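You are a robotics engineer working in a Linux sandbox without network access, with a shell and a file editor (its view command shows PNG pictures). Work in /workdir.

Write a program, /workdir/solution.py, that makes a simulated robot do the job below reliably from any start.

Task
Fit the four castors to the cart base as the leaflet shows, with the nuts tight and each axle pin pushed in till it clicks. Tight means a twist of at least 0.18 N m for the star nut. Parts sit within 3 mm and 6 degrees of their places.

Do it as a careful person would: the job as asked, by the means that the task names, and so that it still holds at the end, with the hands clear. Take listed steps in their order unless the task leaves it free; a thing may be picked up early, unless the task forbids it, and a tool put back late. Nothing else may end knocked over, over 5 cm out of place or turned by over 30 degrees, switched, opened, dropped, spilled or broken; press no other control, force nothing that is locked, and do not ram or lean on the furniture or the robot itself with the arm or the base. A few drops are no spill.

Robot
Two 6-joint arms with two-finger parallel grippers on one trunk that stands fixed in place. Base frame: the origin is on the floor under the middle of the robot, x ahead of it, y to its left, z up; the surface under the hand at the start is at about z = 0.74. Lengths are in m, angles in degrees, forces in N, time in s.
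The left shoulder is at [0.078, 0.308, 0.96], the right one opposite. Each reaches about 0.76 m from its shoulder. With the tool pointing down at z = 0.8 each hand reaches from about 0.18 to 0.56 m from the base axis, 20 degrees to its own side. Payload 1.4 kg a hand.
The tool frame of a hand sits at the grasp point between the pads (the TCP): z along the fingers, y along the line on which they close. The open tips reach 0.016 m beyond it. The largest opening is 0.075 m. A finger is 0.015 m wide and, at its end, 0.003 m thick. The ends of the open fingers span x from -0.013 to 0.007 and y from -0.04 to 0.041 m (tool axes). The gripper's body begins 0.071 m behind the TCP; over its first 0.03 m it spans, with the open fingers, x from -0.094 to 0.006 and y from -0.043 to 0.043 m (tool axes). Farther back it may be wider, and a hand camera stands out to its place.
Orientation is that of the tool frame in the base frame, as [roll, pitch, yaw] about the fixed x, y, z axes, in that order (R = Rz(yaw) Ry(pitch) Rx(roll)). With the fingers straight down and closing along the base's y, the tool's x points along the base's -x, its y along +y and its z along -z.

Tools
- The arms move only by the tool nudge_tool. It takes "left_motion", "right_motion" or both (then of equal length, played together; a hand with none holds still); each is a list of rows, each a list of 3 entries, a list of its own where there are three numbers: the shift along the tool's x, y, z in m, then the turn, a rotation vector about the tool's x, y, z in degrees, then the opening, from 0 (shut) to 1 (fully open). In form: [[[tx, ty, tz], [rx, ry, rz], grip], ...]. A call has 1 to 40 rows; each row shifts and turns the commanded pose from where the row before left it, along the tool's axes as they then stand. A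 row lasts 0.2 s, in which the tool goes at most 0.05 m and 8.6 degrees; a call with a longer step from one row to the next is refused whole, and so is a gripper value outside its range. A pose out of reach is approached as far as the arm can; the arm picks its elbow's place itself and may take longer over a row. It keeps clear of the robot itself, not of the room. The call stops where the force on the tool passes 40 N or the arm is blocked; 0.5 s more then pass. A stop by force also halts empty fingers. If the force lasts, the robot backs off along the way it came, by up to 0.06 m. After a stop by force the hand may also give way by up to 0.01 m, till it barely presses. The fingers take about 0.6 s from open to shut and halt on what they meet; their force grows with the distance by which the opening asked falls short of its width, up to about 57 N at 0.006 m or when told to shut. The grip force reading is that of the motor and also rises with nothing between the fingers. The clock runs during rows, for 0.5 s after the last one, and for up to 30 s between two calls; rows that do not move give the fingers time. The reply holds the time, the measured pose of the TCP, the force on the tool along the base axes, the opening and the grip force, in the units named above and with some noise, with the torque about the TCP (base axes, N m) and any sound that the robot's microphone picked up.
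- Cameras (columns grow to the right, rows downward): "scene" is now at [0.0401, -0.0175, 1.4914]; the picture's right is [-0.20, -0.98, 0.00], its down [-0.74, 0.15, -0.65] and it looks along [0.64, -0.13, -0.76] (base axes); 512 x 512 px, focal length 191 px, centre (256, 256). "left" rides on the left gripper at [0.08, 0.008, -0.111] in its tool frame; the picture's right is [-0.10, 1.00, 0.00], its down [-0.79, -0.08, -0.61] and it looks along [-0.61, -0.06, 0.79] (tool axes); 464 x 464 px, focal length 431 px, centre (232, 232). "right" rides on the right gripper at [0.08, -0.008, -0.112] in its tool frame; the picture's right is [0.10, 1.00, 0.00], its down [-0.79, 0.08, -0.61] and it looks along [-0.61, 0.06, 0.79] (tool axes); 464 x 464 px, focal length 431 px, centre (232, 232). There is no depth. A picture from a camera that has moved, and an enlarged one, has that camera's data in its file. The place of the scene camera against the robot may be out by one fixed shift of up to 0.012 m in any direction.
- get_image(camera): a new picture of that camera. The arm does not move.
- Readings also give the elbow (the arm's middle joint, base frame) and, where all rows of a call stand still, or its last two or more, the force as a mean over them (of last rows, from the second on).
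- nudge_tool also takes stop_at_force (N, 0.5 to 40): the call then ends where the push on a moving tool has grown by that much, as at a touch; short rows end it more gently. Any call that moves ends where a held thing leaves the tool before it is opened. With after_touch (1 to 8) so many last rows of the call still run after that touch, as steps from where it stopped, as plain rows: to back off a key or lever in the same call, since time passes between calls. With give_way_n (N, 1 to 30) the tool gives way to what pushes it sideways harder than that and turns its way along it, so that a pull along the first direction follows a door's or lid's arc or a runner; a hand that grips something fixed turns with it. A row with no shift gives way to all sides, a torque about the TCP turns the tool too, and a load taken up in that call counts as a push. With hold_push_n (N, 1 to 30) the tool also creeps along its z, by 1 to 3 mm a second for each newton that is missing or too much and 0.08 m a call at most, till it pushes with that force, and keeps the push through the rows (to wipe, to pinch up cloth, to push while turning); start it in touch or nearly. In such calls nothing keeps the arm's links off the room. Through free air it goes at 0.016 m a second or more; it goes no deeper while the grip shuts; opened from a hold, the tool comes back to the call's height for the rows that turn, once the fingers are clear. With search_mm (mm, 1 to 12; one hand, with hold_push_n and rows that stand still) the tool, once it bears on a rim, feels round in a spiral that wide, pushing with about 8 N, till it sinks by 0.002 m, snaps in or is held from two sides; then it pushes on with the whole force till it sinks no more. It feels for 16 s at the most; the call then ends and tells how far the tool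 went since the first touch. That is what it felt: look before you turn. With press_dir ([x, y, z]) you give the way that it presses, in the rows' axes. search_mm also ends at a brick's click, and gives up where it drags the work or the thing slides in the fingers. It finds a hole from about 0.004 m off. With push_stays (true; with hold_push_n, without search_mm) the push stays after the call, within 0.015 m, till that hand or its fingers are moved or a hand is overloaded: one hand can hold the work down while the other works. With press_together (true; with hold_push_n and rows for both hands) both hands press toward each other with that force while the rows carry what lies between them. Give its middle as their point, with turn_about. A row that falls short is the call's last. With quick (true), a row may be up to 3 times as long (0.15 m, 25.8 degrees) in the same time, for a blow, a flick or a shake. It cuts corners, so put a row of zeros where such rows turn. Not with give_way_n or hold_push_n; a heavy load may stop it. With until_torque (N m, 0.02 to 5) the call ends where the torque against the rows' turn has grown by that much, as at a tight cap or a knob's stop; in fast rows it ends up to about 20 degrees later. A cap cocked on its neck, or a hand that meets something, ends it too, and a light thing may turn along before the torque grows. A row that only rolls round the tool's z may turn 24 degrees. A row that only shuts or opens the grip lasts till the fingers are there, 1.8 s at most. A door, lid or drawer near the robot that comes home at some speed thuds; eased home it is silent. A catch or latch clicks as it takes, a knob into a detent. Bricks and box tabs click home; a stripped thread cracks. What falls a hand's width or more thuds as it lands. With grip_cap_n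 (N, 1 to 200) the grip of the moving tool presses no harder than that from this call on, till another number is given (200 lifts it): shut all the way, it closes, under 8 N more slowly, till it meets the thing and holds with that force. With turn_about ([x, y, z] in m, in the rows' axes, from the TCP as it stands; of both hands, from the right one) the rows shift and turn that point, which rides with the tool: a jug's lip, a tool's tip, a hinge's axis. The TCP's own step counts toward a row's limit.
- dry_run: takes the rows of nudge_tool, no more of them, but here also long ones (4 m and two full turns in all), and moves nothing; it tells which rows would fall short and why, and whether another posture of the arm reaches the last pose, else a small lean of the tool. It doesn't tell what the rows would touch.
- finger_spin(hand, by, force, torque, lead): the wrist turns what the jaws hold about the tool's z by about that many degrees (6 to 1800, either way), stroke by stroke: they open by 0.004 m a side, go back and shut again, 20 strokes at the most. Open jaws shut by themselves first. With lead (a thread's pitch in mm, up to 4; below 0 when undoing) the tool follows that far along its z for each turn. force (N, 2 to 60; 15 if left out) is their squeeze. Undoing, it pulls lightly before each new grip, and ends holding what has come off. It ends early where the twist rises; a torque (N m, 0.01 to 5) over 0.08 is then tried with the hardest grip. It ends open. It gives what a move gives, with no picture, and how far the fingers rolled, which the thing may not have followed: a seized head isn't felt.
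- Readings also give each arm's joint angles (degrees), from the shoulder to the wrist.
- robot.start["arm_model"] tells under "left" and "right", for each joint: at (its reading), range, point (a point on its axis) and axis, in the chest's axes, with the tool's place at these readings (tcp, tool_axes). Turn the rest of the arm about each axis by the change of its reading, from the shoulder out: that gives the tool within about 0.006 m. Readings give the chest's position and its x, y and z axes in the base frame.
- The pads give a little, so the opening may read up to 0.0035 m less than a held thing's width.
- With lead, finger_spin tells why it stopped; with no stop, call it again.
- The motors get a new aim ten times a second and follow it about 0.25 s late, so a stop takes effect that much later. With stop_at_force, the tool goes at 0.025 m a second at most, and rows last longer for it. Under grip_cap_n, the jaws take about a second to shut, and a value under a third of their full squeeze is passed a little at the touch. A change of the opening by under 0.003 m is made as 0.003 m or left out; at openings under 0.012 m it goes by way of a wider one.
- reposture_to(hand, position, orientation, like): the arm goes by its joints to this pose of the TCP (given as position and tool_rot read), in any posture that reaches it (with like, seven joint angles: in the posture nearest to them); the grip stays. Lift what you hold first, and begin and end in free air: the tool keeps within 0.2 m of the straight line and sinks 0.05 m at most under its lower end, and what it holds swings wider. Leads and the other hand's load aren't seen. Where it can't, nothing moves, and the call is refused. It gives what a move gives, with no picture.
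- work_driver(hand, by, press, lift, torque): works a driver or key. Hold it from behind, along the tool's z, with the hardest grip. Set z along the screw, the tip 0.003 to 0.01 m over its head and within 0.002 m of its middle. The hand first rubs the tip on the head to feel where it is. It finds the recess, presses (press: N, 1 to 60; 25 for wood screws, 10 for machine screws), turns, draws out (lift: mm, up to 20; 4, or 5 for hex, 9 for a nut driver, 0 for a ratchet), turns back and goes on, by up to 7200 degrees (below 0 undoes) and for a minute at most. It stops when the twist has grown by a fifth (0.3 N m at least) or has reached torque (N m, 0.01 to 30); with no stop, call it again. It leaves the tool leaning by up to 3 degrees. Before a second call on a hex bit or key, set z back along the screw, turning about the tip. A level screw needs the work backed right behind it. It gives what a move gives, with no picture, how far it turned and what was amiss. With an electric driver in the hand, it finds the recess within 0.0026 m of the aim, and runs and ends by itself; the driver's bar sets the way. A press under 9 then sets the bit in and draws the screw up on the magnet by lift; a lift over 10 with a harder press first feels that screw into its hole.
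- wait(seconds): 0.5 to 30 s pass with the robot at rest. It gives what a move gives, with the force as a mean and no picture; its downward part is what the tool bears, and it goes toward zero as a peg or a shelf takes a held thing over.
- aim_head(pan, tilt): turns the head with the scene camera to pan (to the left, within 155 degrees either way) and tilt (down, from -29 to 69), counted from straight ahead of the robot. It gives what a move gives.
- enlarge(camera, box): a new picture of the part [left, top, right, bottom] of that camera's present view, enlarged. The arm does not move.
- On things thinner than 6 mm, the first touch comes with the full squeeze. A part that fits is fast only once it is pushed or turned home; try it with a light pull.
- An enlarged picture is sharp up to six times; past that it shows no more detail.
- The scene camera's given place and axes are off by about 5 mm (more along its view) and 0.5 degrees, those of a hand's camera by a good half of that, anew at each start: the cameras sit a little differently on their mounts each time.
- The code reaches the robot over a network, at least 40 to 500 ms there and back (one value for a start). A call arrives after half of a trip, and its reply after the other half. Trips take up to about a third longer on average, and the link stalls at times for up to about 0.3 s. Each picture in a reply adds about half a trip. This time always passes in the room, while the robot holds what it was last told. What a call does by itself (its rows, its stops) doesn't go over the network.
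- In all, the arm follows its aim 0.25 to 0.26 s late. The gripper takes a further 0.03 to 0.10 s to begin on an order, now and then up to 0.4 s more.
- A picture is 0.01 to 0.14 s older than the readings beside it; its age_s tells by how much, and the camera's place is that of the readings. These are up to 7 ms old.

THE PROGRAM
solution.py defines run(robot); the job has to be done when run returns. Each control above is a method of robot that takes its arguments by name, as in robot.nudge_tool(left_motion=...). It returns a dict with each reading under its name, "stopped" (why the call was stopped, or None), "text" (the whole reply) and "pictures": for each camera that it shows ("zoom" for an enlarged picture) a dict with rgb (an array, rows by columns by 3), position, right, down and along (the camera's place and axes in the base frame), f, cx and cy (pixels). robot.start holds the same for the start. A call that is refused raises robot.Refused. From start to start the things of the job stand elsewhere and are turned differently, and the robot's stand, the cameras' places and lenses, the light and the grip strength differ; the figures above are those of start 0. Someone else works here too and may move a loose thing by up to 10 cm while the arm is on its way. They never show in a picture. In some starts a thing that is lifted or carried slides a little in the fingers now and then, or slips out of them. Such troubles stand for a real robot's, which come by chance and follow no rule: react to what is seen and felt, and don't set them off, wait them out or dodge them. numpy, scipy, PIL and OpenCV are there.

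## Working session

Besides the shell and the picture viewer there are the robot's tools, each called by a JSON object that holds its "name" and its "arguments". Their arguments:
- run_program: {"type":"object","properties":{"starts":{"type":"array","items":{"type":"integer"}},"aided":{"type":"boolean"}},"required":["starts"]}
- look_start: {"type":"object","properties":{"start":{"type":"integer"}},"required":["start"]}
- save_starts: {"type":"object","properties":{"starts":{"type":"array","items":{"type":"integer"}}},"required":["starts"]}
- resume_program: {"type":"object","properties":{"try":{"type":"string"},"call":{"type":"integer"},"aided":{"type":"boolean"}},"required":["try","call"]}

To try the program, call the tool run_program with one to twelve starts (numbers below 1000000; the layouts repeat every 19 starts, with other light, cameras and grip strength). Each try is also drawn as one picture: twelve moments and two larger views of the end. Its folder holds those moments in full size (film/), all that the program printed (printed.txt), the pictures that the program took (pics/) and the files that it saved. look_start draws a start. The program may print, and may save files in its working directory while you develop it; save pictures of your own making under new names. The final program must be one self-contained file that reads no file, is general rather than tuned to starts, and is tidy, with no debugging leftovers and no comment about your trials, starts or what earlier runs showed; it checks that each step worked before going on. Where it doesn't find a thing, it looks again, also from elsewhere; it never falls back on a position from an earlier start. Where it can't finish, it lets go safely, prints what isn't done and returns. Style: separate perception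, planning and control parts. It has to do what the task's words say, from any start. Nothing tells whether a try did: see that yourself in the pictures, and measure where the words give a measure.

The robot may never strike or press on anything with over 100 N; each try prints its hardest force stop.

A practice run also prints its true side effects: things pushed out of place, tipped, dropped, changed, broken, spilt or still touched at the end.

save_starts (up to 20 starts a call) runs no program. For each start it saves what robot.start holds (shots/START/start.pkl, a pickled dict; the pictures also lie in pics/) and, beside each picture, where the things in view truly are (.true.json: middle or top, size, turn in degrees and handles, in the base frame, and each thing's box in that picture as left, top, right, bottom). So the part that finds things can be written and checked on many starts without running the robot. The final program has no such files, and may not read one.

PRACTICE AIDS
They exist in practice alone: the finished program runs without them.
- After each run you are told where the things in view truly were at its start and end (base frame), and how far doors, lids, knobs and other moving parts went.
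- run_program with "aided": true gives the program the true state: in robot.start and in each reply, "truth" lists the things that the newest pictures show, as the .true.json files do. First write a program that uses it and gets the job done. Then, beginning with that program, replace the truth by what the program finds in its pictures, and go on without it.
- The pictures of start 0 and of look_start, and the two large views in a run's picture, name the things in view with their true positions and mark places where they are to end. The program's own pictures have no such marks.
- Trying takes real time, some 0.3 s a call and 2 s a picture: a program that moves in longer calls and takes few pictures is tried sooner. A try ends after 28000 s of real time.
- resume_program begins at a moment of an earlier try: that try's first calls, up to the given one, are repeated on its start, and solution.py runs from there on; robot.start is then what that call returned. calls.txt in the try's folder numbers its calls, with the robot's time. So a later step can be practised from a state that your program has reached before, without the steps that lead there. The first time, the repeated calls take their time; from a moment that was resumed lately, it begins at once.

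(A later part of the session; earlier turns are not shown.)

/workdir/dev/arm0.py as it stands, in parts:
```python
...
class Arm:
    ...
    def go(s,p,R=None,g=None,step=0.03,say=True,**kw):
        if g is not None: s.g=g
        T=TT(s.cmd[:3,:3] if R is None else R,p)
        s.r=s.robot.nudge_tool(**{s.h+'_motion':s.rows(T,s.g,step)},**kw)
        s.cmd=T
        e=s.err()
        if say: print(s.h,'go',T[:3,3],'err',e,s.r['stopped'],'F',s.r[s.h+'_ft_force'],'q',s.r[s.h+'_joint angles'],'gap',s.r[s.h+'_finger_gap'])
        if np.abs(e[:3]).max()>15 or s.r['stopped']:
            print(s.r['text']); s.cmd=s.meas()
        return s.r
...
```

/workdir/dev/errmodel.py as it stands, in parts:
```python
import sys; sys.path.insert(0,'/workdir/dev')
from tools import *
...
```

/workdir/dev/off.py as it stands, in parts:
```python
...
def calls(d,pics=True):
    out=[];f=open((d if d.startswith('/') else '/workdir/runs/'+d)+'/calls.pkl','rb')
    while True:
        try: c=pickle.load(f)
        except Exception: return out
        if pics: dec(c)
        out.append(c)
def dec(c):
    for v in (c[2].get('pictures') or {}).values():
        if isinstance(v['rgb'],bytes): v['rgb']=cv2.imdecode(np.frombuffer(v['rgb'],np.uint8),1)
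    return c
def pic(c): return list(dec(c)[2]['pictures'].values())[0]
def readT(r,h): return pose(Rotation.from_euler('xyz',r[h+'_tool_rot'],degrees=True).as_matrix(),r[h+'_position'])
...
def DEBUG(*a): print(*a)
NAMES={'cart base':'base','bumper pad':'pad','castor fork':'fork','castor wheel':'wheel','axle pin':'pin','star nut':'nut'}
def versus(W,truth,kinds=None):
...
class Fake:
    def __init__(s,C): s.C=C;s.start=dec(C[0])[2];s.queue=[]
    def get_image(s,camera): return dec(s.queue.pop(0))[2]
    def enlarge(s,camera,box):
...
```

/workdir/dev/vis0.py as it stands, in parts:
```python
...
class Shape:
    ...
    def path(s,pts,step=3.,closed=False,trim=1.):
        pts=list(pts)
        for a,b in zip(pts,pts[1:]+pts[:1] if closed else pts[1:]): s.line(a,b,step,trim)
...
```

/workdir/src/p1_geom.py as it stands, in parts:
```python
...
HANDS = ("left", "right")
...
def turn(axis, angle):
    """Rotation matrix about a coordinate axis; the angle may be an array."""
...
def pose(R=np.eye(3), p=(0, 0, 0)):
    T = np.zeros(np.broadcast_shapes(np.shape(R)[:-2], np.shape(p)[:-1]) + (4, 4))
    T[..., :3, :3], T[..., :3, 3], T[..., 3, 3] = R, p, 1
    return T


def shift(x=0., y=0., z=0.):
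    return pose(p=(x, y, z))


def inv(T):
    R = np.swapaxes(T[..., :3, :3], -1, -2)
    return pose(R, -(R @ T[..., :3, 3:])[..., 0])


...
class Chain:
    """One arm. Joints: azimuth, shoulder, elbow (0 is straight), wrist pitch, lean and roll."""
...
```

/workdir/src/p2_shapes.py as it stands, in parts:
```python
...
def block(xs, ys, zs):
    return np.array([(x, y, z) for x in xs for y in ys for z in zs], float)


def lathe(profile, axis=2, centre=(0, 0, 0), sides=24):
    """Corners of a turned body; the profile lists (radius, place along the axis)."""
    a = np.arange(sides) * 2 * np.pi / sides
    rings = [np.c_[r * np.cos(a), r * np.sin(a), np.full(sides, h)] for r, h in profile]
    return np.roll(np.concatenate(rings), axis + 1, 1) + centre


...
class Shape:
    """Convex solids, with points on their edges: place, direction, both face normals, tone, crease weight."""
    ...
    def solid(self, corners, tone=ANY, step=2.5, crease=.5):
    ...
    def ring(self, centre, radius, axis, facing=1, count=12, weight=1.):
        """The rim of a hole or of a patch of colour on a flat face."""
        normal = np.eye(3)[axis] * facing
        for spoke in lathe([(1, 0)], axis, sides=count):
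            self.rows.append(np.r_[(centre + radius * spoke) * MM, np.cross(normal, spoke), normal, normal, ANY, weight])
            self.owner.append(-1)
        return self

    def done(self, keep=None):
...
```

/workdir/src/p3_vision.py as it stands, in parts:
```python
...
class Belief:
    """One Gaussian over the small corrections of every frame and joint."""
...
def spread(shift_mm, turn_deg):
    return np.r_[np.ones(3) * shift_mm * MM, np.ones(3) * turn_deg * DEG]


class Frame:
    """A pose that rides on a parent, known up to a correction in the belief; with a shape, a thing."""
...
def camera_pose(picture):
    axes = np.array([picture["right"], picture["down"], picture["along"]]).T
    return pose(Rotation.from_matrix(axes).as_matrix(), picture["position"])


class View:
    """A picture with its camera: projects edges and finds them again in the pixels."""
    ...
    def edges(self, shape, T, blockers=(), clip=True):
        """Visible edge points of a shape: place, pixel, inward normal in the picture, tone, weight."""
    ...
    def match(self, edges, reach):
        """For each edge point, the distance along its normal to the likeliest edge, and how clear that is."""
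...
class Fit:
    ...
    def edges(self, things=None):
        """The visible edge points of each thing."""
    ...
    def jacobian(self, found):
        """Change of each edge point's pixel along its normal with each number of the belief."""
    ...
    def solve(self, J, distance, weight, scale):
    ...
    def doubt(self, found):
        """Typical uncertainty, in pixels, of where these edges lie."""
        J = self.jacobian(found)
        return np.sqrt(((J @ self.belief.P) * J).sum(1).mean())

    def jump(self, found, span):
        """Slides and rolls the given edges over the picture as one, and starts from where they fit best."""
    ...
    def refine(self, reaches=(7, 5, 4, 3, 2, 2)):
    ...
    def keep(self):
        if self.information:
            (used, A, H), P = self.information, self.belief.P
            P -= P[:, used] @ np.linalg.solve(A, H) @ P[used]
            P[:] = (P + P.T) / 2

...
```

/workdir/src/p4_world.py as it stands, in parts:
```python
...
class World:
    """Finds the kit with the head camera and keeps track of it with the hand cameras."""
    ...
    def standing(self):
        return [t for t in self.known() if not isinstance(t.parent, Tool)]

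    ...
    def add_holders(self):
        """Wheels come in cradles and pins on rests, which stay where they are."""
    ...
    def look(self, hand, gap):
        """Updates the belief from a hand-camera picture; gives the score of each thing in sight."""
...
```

View /workdir/pics/m.png

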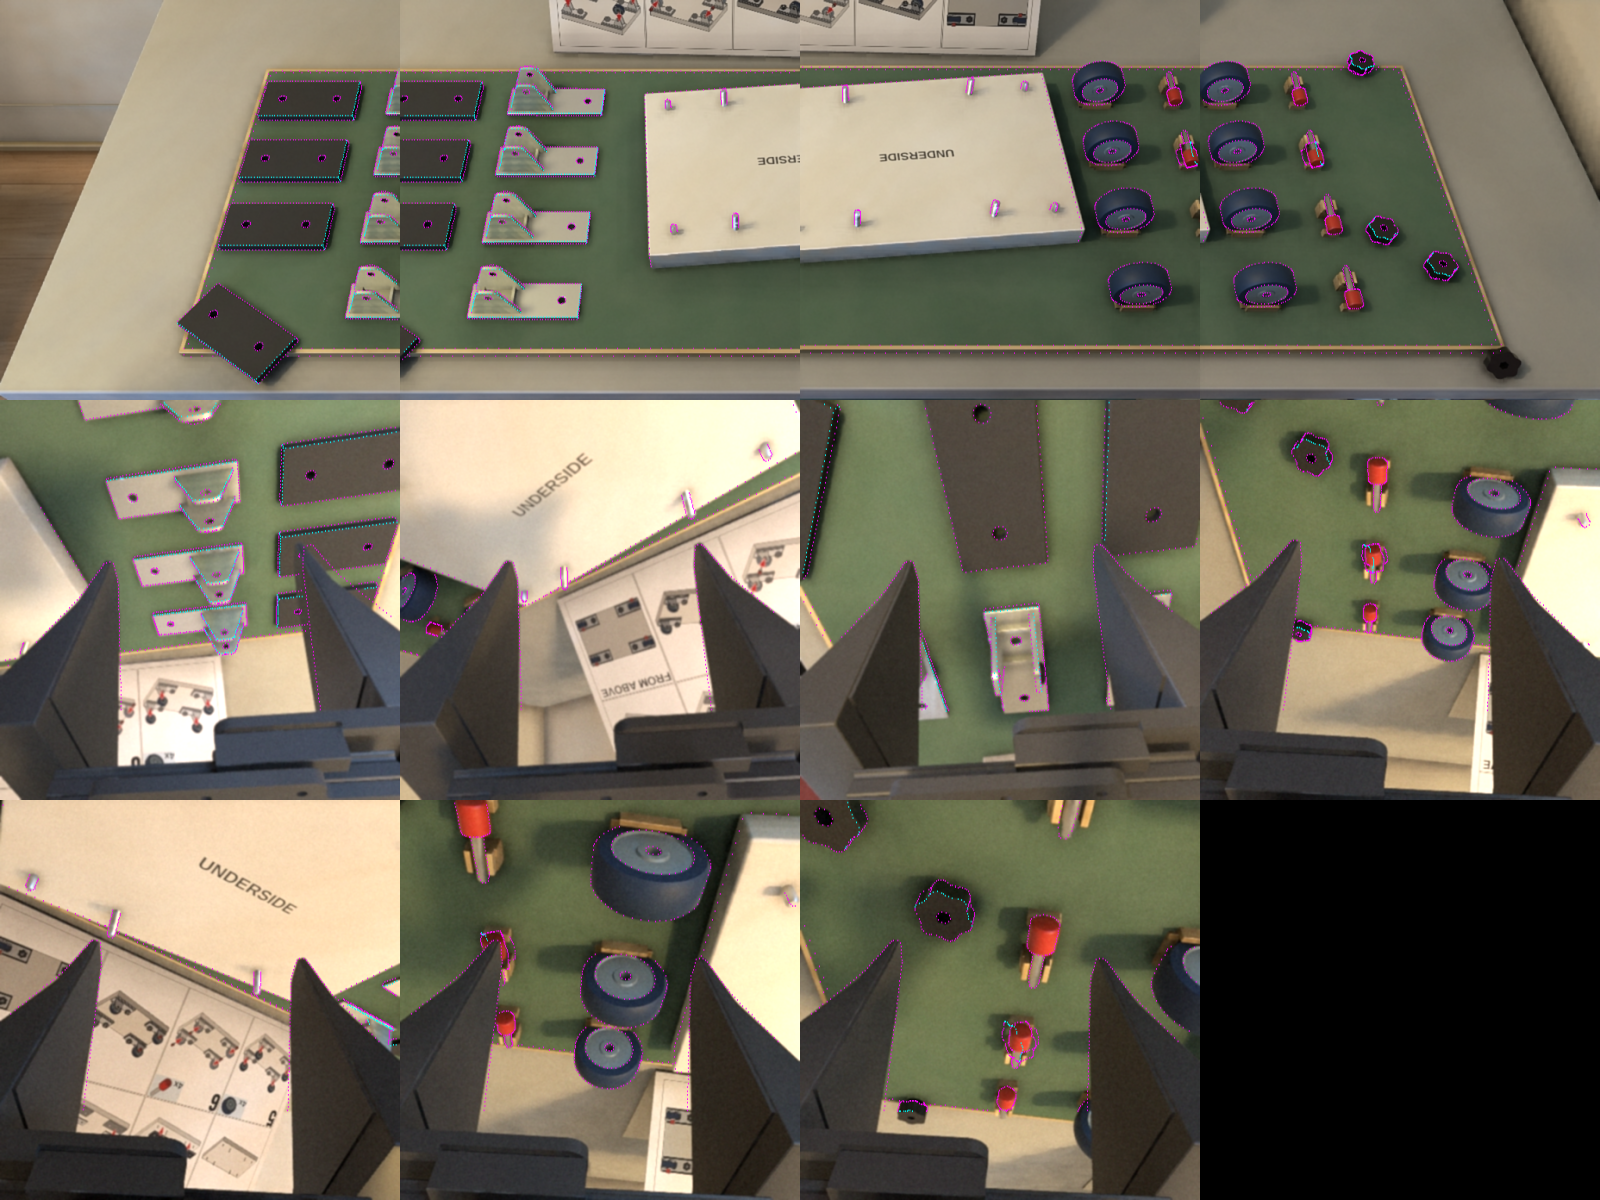

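```bash
cd /workdir; cat > dev/dims.py <<'E'
import sys;sys.path.insert(0,'/workdir/dev')
from off import *
from scipy.spatial import cKDTree
def mk(kind,p):
    if kind=='board':
        x,y,b=p['x'],p['y'],p['b']
        return (Shape().solid(block((-x, x), (-y, y), (-p['t'], -p['m'])), step=10, crease=0).solid(block((b - x, x - b), (b - y, y - b), (-.5, 0)), step=10, crease=1).done(lambda P: (P[:, 2] <-.6) | (P[:, 2] > -.1)))
    if kind=='base':
        x,y,top,c=p['x'],p['y'],p['top'],p['c'];k=c*.3
        shape = Shape().solid(np.r_[block((-x, x), (-y, y), (p['z0'], top - c)),block((k-x, x-k), (k-y, y-k), (top-k,)),block((c - x, x - c), (c - y, y - c), (top,))], step=6, crease=0)
        for sx in (1, -1):
            for sy in (1, -1):
                for (px, py), h,r,t in (((p['sx'],p['sy']), p['sh'],p['sr'],p['st']), ((p['sx'],p['py']), p['ph'],p['pr'],p['pt'])):
                    shape.solid(lathe([(r, top), (r, h - 2.5), (t, h)], 2, (sx * px, sy * py, 0), 16), step=2, crease=0)
        return shape.done()
    if kind=='wheel':
        shape = Shape().solid(lathe([(p['r2'], -p['w']), (p['r'], -p['w2']), (p['r'], p['w2']), (p['r2'], p['w'])], 1, sides=40), BLUE, 3, 0)
        for side in (1, -1): shape.ring((0, p['w'] * side, 0), p['hub'], 1, side, 36).ring((0, p['w'] * side, 0), p['hole'], 1, side, 10)
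        return shape.done()
    if kind=='pin':
        return Shape().solid(lathe([(p['r'], -p['l']), (p['r'], p['u'])], 0), RED, 1.5, 0).solid(lathe([(p['s'], p['u']), (p['s'], p['e']-4), (p['t'], p['e'])], 0, sides=16), step=2, crease=0).done()
    if kind=='pad':
        shape = Shape().solid(block((-p['x'], p['x']), (-p['y'], p['y']), (p['z0'], p['z'])), DARK, 3, .3)
        for x in (-p['h'], p['h']): shape.ring((x, 0, p['z']), p['r'], 2)
        return shape.done()
    if kind=='fork':
        shape = Shape().solid(block((-p['x'], p['x']), (-p['y'], p['y']), (0, p['z'])))
        cheek = [(25+s*a,z) for s in(1,-1) for a,z in((p['a'],p['z']),(p['a'],p['az']),(p['b'],p['top']-2),(p['b']-3.2,p['top']))]
        ax=np.array([25,0,p['ax']])
        for side in (1, -1):
            shape.solid([(x, side * y, z) for x, z in cheek for y in (p['ci'], p['co'])], step=3)
        shape.ring(ax + (0, p['co'], 0), p['ar'], 1, 1, 8).ring(ax + (0, -p['ci'], 0), p['ar'], 1, 1, 8).ring(ax + (0, p['ci'], 0), p['ar'], 1, -1, 8)
        shape.solid(lathe([(p['cr'], -p['co']), (p['cr'], -p['ct']+1.5), (p['cr']-2, -p['ct'])], 1, ax, 16), DARK, crease=0)
        for x in (10.3, 39.6): shape.solid(block((x - 1.5, x + 1.5), (-11, 11), (4, 10.3)), None)
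        for x in (p['h0'],p['h1']): shape.ring((x, 0, p['z']), p['hr'], 2)
        return shape.done()
PAR=dict(board=dict(x=175,y=440,b=4,t=9,m=1),base=dict(x=102,y=152,top=25,c=2.5,z0=0,sx=78,sy=67,py=127,sh=49,ph=37,sr=3,pr=3,st=2,pt=2),
 wheel=dict(r=27,r2=25,w=10,w2=8,hub=19,hole=3.5),pin=dict(r=7,l=14,u=0,s=3,e=28,t=1.8),pad=dict(x=52,y=25,z0=0,z=8,h=30,r=4),
 fork=dict(x=52,y=18,z=4,a=23,az=7,b=9.7,top=44,ax=35,ci=11,co=14,ar=3.5,cr=8.5,ct=17.5,h0=-35,h1=25,hr=3.8))
views=[]
for st in(0,9,13,14,16,29,42):
    C=calls(f'008_start{st}',False);R=Fake(C)
    W=World(R,{h:Chain(R.start,h) for h in HANDS})
    yc=[t for t in C[5][2]['truth']+C[6][2]['truth'] if t['name']=='cart base'][0]['centre'][1]
    W.board.put(shift(.515,yc,.749),None,spread((2,2,0),(0,0,0)));W.base.put(shift(.545,yc,.749),None,0)
    it=iter(W.parts);Z=turn('z',np.pi/2);X=(.392,.474,.556,.638)
    for k,(dy,z,Rm,dx) in dict(pad=(.378,0,Z,0),fork=(.24,0,Z,0),wheel=(-.221,.027,Z,0),pin=(-.305,.014,np.eye(3),-.002)).items():
        for i,x in enumerate(X):
            t=next(it)
            if k=='pad' and i in(0,3) or k=='fork' and st in(0,29,42) and i<2: continue
            t.put(pose(Rm,(x+dx,yc+dy,.749+z)),None,0)
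    W.add_holders()
    for t in W.parts:
        if t.kind=='pin' and not t.lost: t.put(t.T,None,0)
    for i,c in enumerate(C[:46]):
        if c[0]=='get_image' and c[1]['camera']!='scene' and i not in(16,18,34,36):
            h=c[1]['camera'];R.queue=[c];sc=W.look(h,C[i-1][2][h+'_finger_gap'])
            if np.mean(list(sc.values()))<.42: continue
            cam=Frame(W.belief).put(W.view.camera.T,None,0);v=W.view;v.camera=cam;v.maps={};v.slopes=None
            B=Belief();fs=[Frame(B,t.kind,t.shape).put(t.T,None,0) for t in W.standing()+W.holders+W.fingers[h]]
            fs[0].put(shift(.515,yc,.749),None,0)
            v.camera=Frame(B).put(cam.T,None,spread(5,2));views.append((v,fs))
        c[2].pop('pictures',None)
print(len(views))
names=[(k,n) for k in PAR for n in PAR[k]];p0=np.array([PAR[k][n] for k,n in names],float)
for it in range(4):
    S={k:mk(k,PAR[k]) for k in PAR};SP={(k,n):mk(k,dict(PAR[k],**{n:PAR[k][n]+.3})) for k,n in names}
    p=np.array([PAR[k][n] for k,n in names]);H=np.eye(len(p))/1.5**2;b=(p0-p)/1.5**2;tot={}
    for v,fs in views:
        for f in fs:
            if f.kind in S: f.shape=S[f.kind]
        fit=Fit(v,[f for f in fs if f.kind in S],fs);fit.refine((4,3,2));found=fit.edges()
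        for t,s in fit.scores.items():
            if fit.counts[t]>12: tot.setdefault(t.kind,[]).append(s)
        E=np.concatenate(list(found.values()));d,w=v.match(E,3);w=w*E[:,8]/(1+(d/(1.6 if it<2 else .9))**2)**2/2**2
        Jc=fit.jacobian(found)[:,v.camera.index];Jp=np.zeros((len(E),len(p)));o=0
        for t,e in found.items():
            for j,(k,n) in enumerate(names):
                if k!=t.kind: continue
                e2=v.edges(SP[k,n],t.T,clip=False);e1=v.edges(S[k],t.T,clip=False)
                dist,i=cKDTree(np.c_[e2[:,:3]*1e3,e2[:,5:7]*8]).query(np.c_[e[:,:3]*1e3,e[:,5:7]*8])
                nn=e[:,5:7]+e2[i,5:7];nn/=np.linalg.norm(nn,axis=1)[:,None]+1e-9
                g=((e2[i,3:5]-e[:,3:5])*nn).sum(1)/.3;Jp[o:o+len(e),j]=np.where((np.abs(g)<7)&(dist<8),g,0)
            o+=len(e)
        A=Jc.T@(Jc*w[:,None])+np.eye(6)*1e3;Bm=Jc.T@(Jp*w[:,None]);K=np.linalg.solve(A,Bm)
        H+=Jp.T@(Jp*w[:,None])-Bm.T@K;b+=Jp.T@(w*d)-K.T@(Jc.T@(w*d))
    p=p+np.linalg.solve(H,b)
    for (k,n),x in zip(names,p): PAR[k][n]=float(x)
    print(it,{k:round(float(np.mean(s)),3) for k,s in tot.items()},flush=True)
for k in PAR: print(k,{n:round(x,2) for n,x in PAR[k].items()})
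E
time python3 dev/dims.py
```

```text
91
0 {'board': 0.604, 'base': 0.645, 'pad': 0.603, 'fork': 0.584, 'wheel': 0.612, 'pin': 0.575}
1 {'board': 0.616, 'base': 0.703, 'pad': 0.694, 'fork': 0.624, 'wheel': 0.654, 'pin': 0.632}
2 {'board': 0.714, 'base': 0.705, 'pad': 0.696, 'fork': 0.646, 'wheel': 0.669, 'pin': 0.637}
3 {'board': 0.731, 'base': 0.712, 'pad': 0.696, 'fork': 0.648, 'wheel': 0.672, 'pin': 0.633}
board {'x': 176.44, 'y': 441.49, 'b': 5.45, 't': 9.0, 'm': 3.99}
base {'x': 102.01, 'y': 152.13, 'top': 25.57, 'c': 1.1, 'z0': 0.85, 'sx': 77.93, 'sy': 67.18, 'py': 127.2, 'sh': 48.91, 'ph': 36.97, 'sr': 2.78, 'pr': 2.94, 'st': 1.75, 'pt': 2.26}
wheel {'r': 26.9, 'r2': 24.91, 'w': 10.0, 'w2': 6.89, 'hub': 18.97, 'hole': 3.82}
pin {'r': 7.08, 'l': 13.35, 'u': -0.17, 's': 2.94, 'e': 27.39, 't': 1.47}
pad {'x': 52.05, 'y': 25.01, 'z0': 0.77, 'z': 7.32, 'h': 29.97, 'r': 3.74}
fork {'x': 51.99, 'y': 18.01, 'z': 3.63, 'a': 22.49, 'az': 5.55, 'b': 9.63, 'top': 43.84, 'ax': 34.92, 'ci': 10.93, 'co': 14.1, 'ar': 3.06, 'cr': 6.83, 'ct': 17.31, 'h0': -34.84, 'h1': 25.23, 'hr': 3.28}
real	1m20.532s
user	2m19.819s
sys	0m0.232s
```

```bash
cd /workdir; cat > dev/dimf.py <<'E'
import sys;sys.path.insert(0,'/workdir/dev')
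from off import *
from scipy.spatial import cKDTree
import off
Z=[16,14,6,-7,-24,-71]
F=np.array([(16, 5.6, -3.5, .3, 2.4), (14, 6.6, -5.7, .3, 2.8),(6,6.6,-13.5,.3,4.4), (-7, 6.6, -25.8, .6, 7.0),(-24,6.6,-41,1.8,12.7),(-71, 6.6, -88, 3, 30)])
def mk(F,side):
    shape = Shape()
    for rows in (F[:4], F[3:]):
        shape.solid([(x, side * y, z) for z, front, back, inner, outer in rows for x, y in ((front, inner), (front, outer), (back, inner), (back, inner + 2))], DARK, 1.5, 0)
    return shape.done(lambda P: P[:, 2] > -23)
names=[(0,1),(0,2),(0,3),(0,4),(1,2),(1,3),(1,4),(2,2),(2,3),(2,4),(3,2),(3,3),(3,4),(4,2),(4,3),(4,4),(3,1),(4,1)]
sets=[]
for d in sorted(glob.glob('runs/008*')):
    C=calls(d[5:],False);st=C[0][2]
    for h,idx in(('left',(14,16,18)),('right',(32,34,36))):
        M=inv(readT(st,h))@camera_pose(st['pictures'][h]);B=Belief();cam=Frame(B).put(M,None,spread(2.5,.3))
        sets.append((d,cam,[(View(pic(C[i]),cam,365),C[i-1][2][h+'_finger_gap']) for i in idx],[Frame(B,'finger',mk(F,s)).put(np.eye(4),None,0) for s in(1,-1)]))
F0=F.copy()
for it in range(4):
    S=[mk(F,s) for s in(1,-1)];SP=[]
    for ij in names:
        G=F.copy();G[ij]+=.2;SP.append([mk(G,s) for s in(1,-1)])
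    H=np.eye(len(names))/.7**2;b=np.array([F0[ij]-F[ij] for ij in names])/.7**2;sc=[];X=[]
    for d,cam,V,fs in sets:
        cam.put(cam.anchor,None,spread(2.5,.3));Jc=[];Jp=[];D=[];Wt=[]
        for ps in(0,1):
          for v,g in V:
            for f,s,sh in zip(fs,(1,-1),S): f.anchor=shift(y=s*g/2);f.shape=sh
            fit=Fit(v,fs,fs);found=fit.edges()
            if ps==0:
                if fit.doubt(found)>2: fit.jump(found,25)
                fit.refine();fit.keep();continue
            E=np.concatenate(list(found.values()));dd,w=v.match(E,3);sc.append((w*np.exp(-.5*(dd/.8)**2)).mean());w=w/(1+(dd/1.2)**2)**2/2**2
            J=np.zeros((len(E),len(names)));o=0
            for k,(t,e) in enumerate(found.items()):
                for j in range(len(names)):
                    e2=v.edges(SP[j][k],t.T,clip=False);dist,i=cKDTree(np.c_[e2[:,:3]*1e3,e2[:,5:7]*8]).query(np.c_[e[:,:3]*1e3,e[:,5:7]*8])
                    gq=((e2[i,3:5]-e[:,3:5])*e[:,5:7]).sum(1)/.2;J[o:o+len(e),j]=np.where(np.abs(gq)<6,gq,0)
                o+=len(e)
            Jc.append(fit.jacobian(found)[:,cam.index]);Jp.append(J);D.append(dd);Wt.append(w)
        Jc,Jp,D,w=map(np.concatenate,(Jc,Jp,D,Wt));X.append(cam.belief.x[:6]/spread(1,1))
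        A=Jc.T@(Jc*w[:,None])+np.diag(1/spread(2.5,.3)**2);Bm=Jc.T@(Jp*w[:,None]);K=np.linalg.solve(A,Bm)
        H+=Jp.T@(Jp*w[:,None])-Bm.T@K;b+=Jp.T@(w*D)-K.T@(Jc.T@(w*D)-cam.belief.x[:6]/spread(2.5,.3)**2)
    for ij,x in zip(names,np.linalg.solve(H,b)): F[ij]+=x
    print(it,np.mean(sc),np.mean(X,0),np.std(X,0))
print(F);print(np.array(X).round(1)[:8])
E
time python3 dev/dimf.py
```

```text
0 0.5412933038258204 [ 0.59  0.71 -1.02  0.07 -0.28 -0.01] [2.26 1.56 2.27 0.08 0.11 0.09]
1 0.6948195144932584 [-0.09  0.71  0.57  0.06 -0.09  0.  ] [2.36 1.5  2.27 0.15 0.08 0.11]
2 0.7315264654619964 [-0.51  0.73  0.59  0.07  0.12  0.  ] [2.38 1.45 2.3  0.17 0.07 0.13]
3 0.7407549242402823 [-0.26  0.73  0.49  0.07  0.04  0.  ] [2.39 1.46 2.3  0.18 0.09 0.13]
[[ 16.     6.84  -3.85  -0.1    2.71]
 [ 14.     6.6   -5.7    0.3    2.8 ]
 [  6.     6.6  -14.89   0.01   4.73]
 [ -7.     5.84 -26.28   0.84   7.27]
 [-24.     6.96 -41.     1.8   12.75]
 [-71.     6.6  -88.     3.    30.  ]]
[[-2.6  0.3  2.1  0.2  0.1 -0.1]
 [ 2.8 -1.2  0.1  0.   0.   0. ]
 [ 0.9 -1.   0.4 -0.1 -0.1 -0. ]
 [-1.5  1.4  3.4  0.1 -0.1 -0.1]
 [ 1.9 -0.1 -5.1  0.   0.1  0.3]
 [-4.1  2.1  5.5  0.1  0.1  0.1]
 [-1.8  0.4 -1.3  0.4  0.1 -0.2]
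 [-2.2 -0.2  2.7  0.2  0.2 -0.1]]
real	0m12.976s
user	0m12.920s
sys	0m0.240s
```

```bash
cd /workdir && ls -la . src dev runs
```

```text
.:
total 52
drwxr-xr-x  8 agent agent 4096 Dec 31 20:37 .
drwxr-xr-x 22 root  root  4096 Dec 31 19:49 ..
drwxr-xr-x  2 agent agent 4096 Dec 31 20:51 dev
-rw-r--r--  1 agent agent  679 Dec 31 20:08 mont.py
drwxr-xr-x  2 agent agent 4096 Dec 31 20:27 pics
drwxr-xr-x 24 agent agent 4096 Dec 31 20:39 runs
drwxr-xr-x 21 agent agent 4096 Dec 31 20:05 shots
-rw-r--r--  1 agent agent 8735 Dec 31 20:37 solution.py
drwxr-xr-x  2 agent agent 4096 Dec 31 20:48 src
drwxr-xr-x  3 agent agent 4096 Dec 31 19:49 start0

dev:
total 80
drwxr-xr-x 2 agent agent 4096 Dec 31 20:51 .
drwxr-xr-x 8 agent agent 4096 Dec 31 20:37 ..
-rw-r--r-- 1 agent agent 1547 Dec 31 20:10 arm0.py
-rw-r--r-- 1 agent agent 2867 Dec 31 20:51 dimf.py
-rw-r--r-- 1 agent agent 6202 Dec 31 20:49 dims.py
-rw-r--r-- 1 agent agent 2718 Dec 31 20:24 errmodel.py
-rw-r--r-- 1 agent agent 1536 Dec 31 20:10 exp1.py
-rw-r--r-- 1 agent agent 1379 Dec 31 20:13 exp2.py
-rw-r--r-- 1 agent agent 1231 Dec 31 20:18 exp3.py
-rw-r--r-- 1 agent agent 2044 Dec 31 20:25 exp4.py
-rw-r--r-- 1 agent agent 2815 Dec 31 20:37 exp5.py
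-rw-r--r-- 1 agent agent 1619 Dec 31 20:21 fit3.py
-rw-r--r-- 1 agent agent 2740 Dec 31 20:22 fitgeo.py
-rw-r--r-- 1 agent agent 2136 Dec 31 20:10 kin.py
-rw-r--r-- 1 agent agent 3378 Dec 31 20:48 off.py
-rw-r--r-- 1 agent agent  804 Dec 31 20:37 rec.py
-rw-r--r-- 1 agent agent 1931 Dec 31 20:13 tools.py
-rw-r--r-- 1 agent agent 7376 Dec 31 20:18 vis0.py

runs:
total 96
drwxr-xr-x 24 agent agent 4096 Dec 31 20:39 .
drwxr-xr-x  8 agent agent 4096 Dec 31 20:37 ..
drwxr-xr-x  4 agent agent 4096 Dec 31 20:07 002_start0
drwxr-xr-x  4 agent agent 4096 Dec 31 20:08 003_start0
drwxr-xr-x  4 agent agent 4096 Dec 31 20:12 004_start0
drwxr-xr-x  4 agent agent 4096 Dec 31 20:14 005_start0
drwxr-xr-x  4 agent agent 4096 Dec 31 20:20 006_start0
drwxr-xr-x  4 agent agent 4096 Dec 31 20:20 006_start11
drwxr-xr-x  4 agent agent 4096 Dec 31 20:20 006_start15
drwxr-xr-x  4 agent agent 4096 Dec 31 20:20 006_start19
drwxr-xr-x  4 agent agent 4096 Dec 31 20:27 007_start0
drwxr-xr-x  4 agent agent 4096 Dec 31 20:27 007_start15
drwxr-xr-x  4 agent agent 4096 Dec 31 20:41 008_start0
drwxr-xr-x  4 agent agent 4096 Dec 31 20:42 008_start1
drwxr-xr-x  4 agent agent 4096 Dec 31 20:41 008_start12
drwxr-xr-x  4 agent agent 4096 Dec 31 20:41 008_start13
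drwxr-xr-x  4 agent agent 4096 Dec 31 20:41 008_start14
drwxr-xr-x  4 agent agent 4096 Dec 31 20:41 008_start16
drwxr-xr-x  4 agent agent 4096 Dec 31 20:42 008_start18
drwxr-xr-x  4 agent agent 4096 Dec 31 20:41 008_start2
drwxr-xr-x  4 agent agent 4096 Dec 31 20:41 008_start29
drwxr-xr-x  4 agent agent 4096 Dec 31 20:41 008_start42
drwxr-xr-x  4 agent agent 4096 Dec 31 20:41 008_start7
drwxr-xr-x  4 agent agent 4096 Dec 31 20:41 008_start9

src:
total 52
drwxr-xr-x 2 agent agent  4096 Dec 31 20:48 .
drwxr-xr-x 8 agent agent  4096 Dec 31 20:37 ..
-rw-r--r-- 1 agent agent  5116 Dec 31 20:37 p1_geom.py
-rw-r--r-- 1 agent agent  8123 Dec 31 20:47 p2_shapes.py
-rw-r--r-- 1 agent agent 14681 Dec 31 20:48 p3_vision.py
-rw-r--r-- 1 agent agent 11754 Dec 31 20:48 p4_world.py
```

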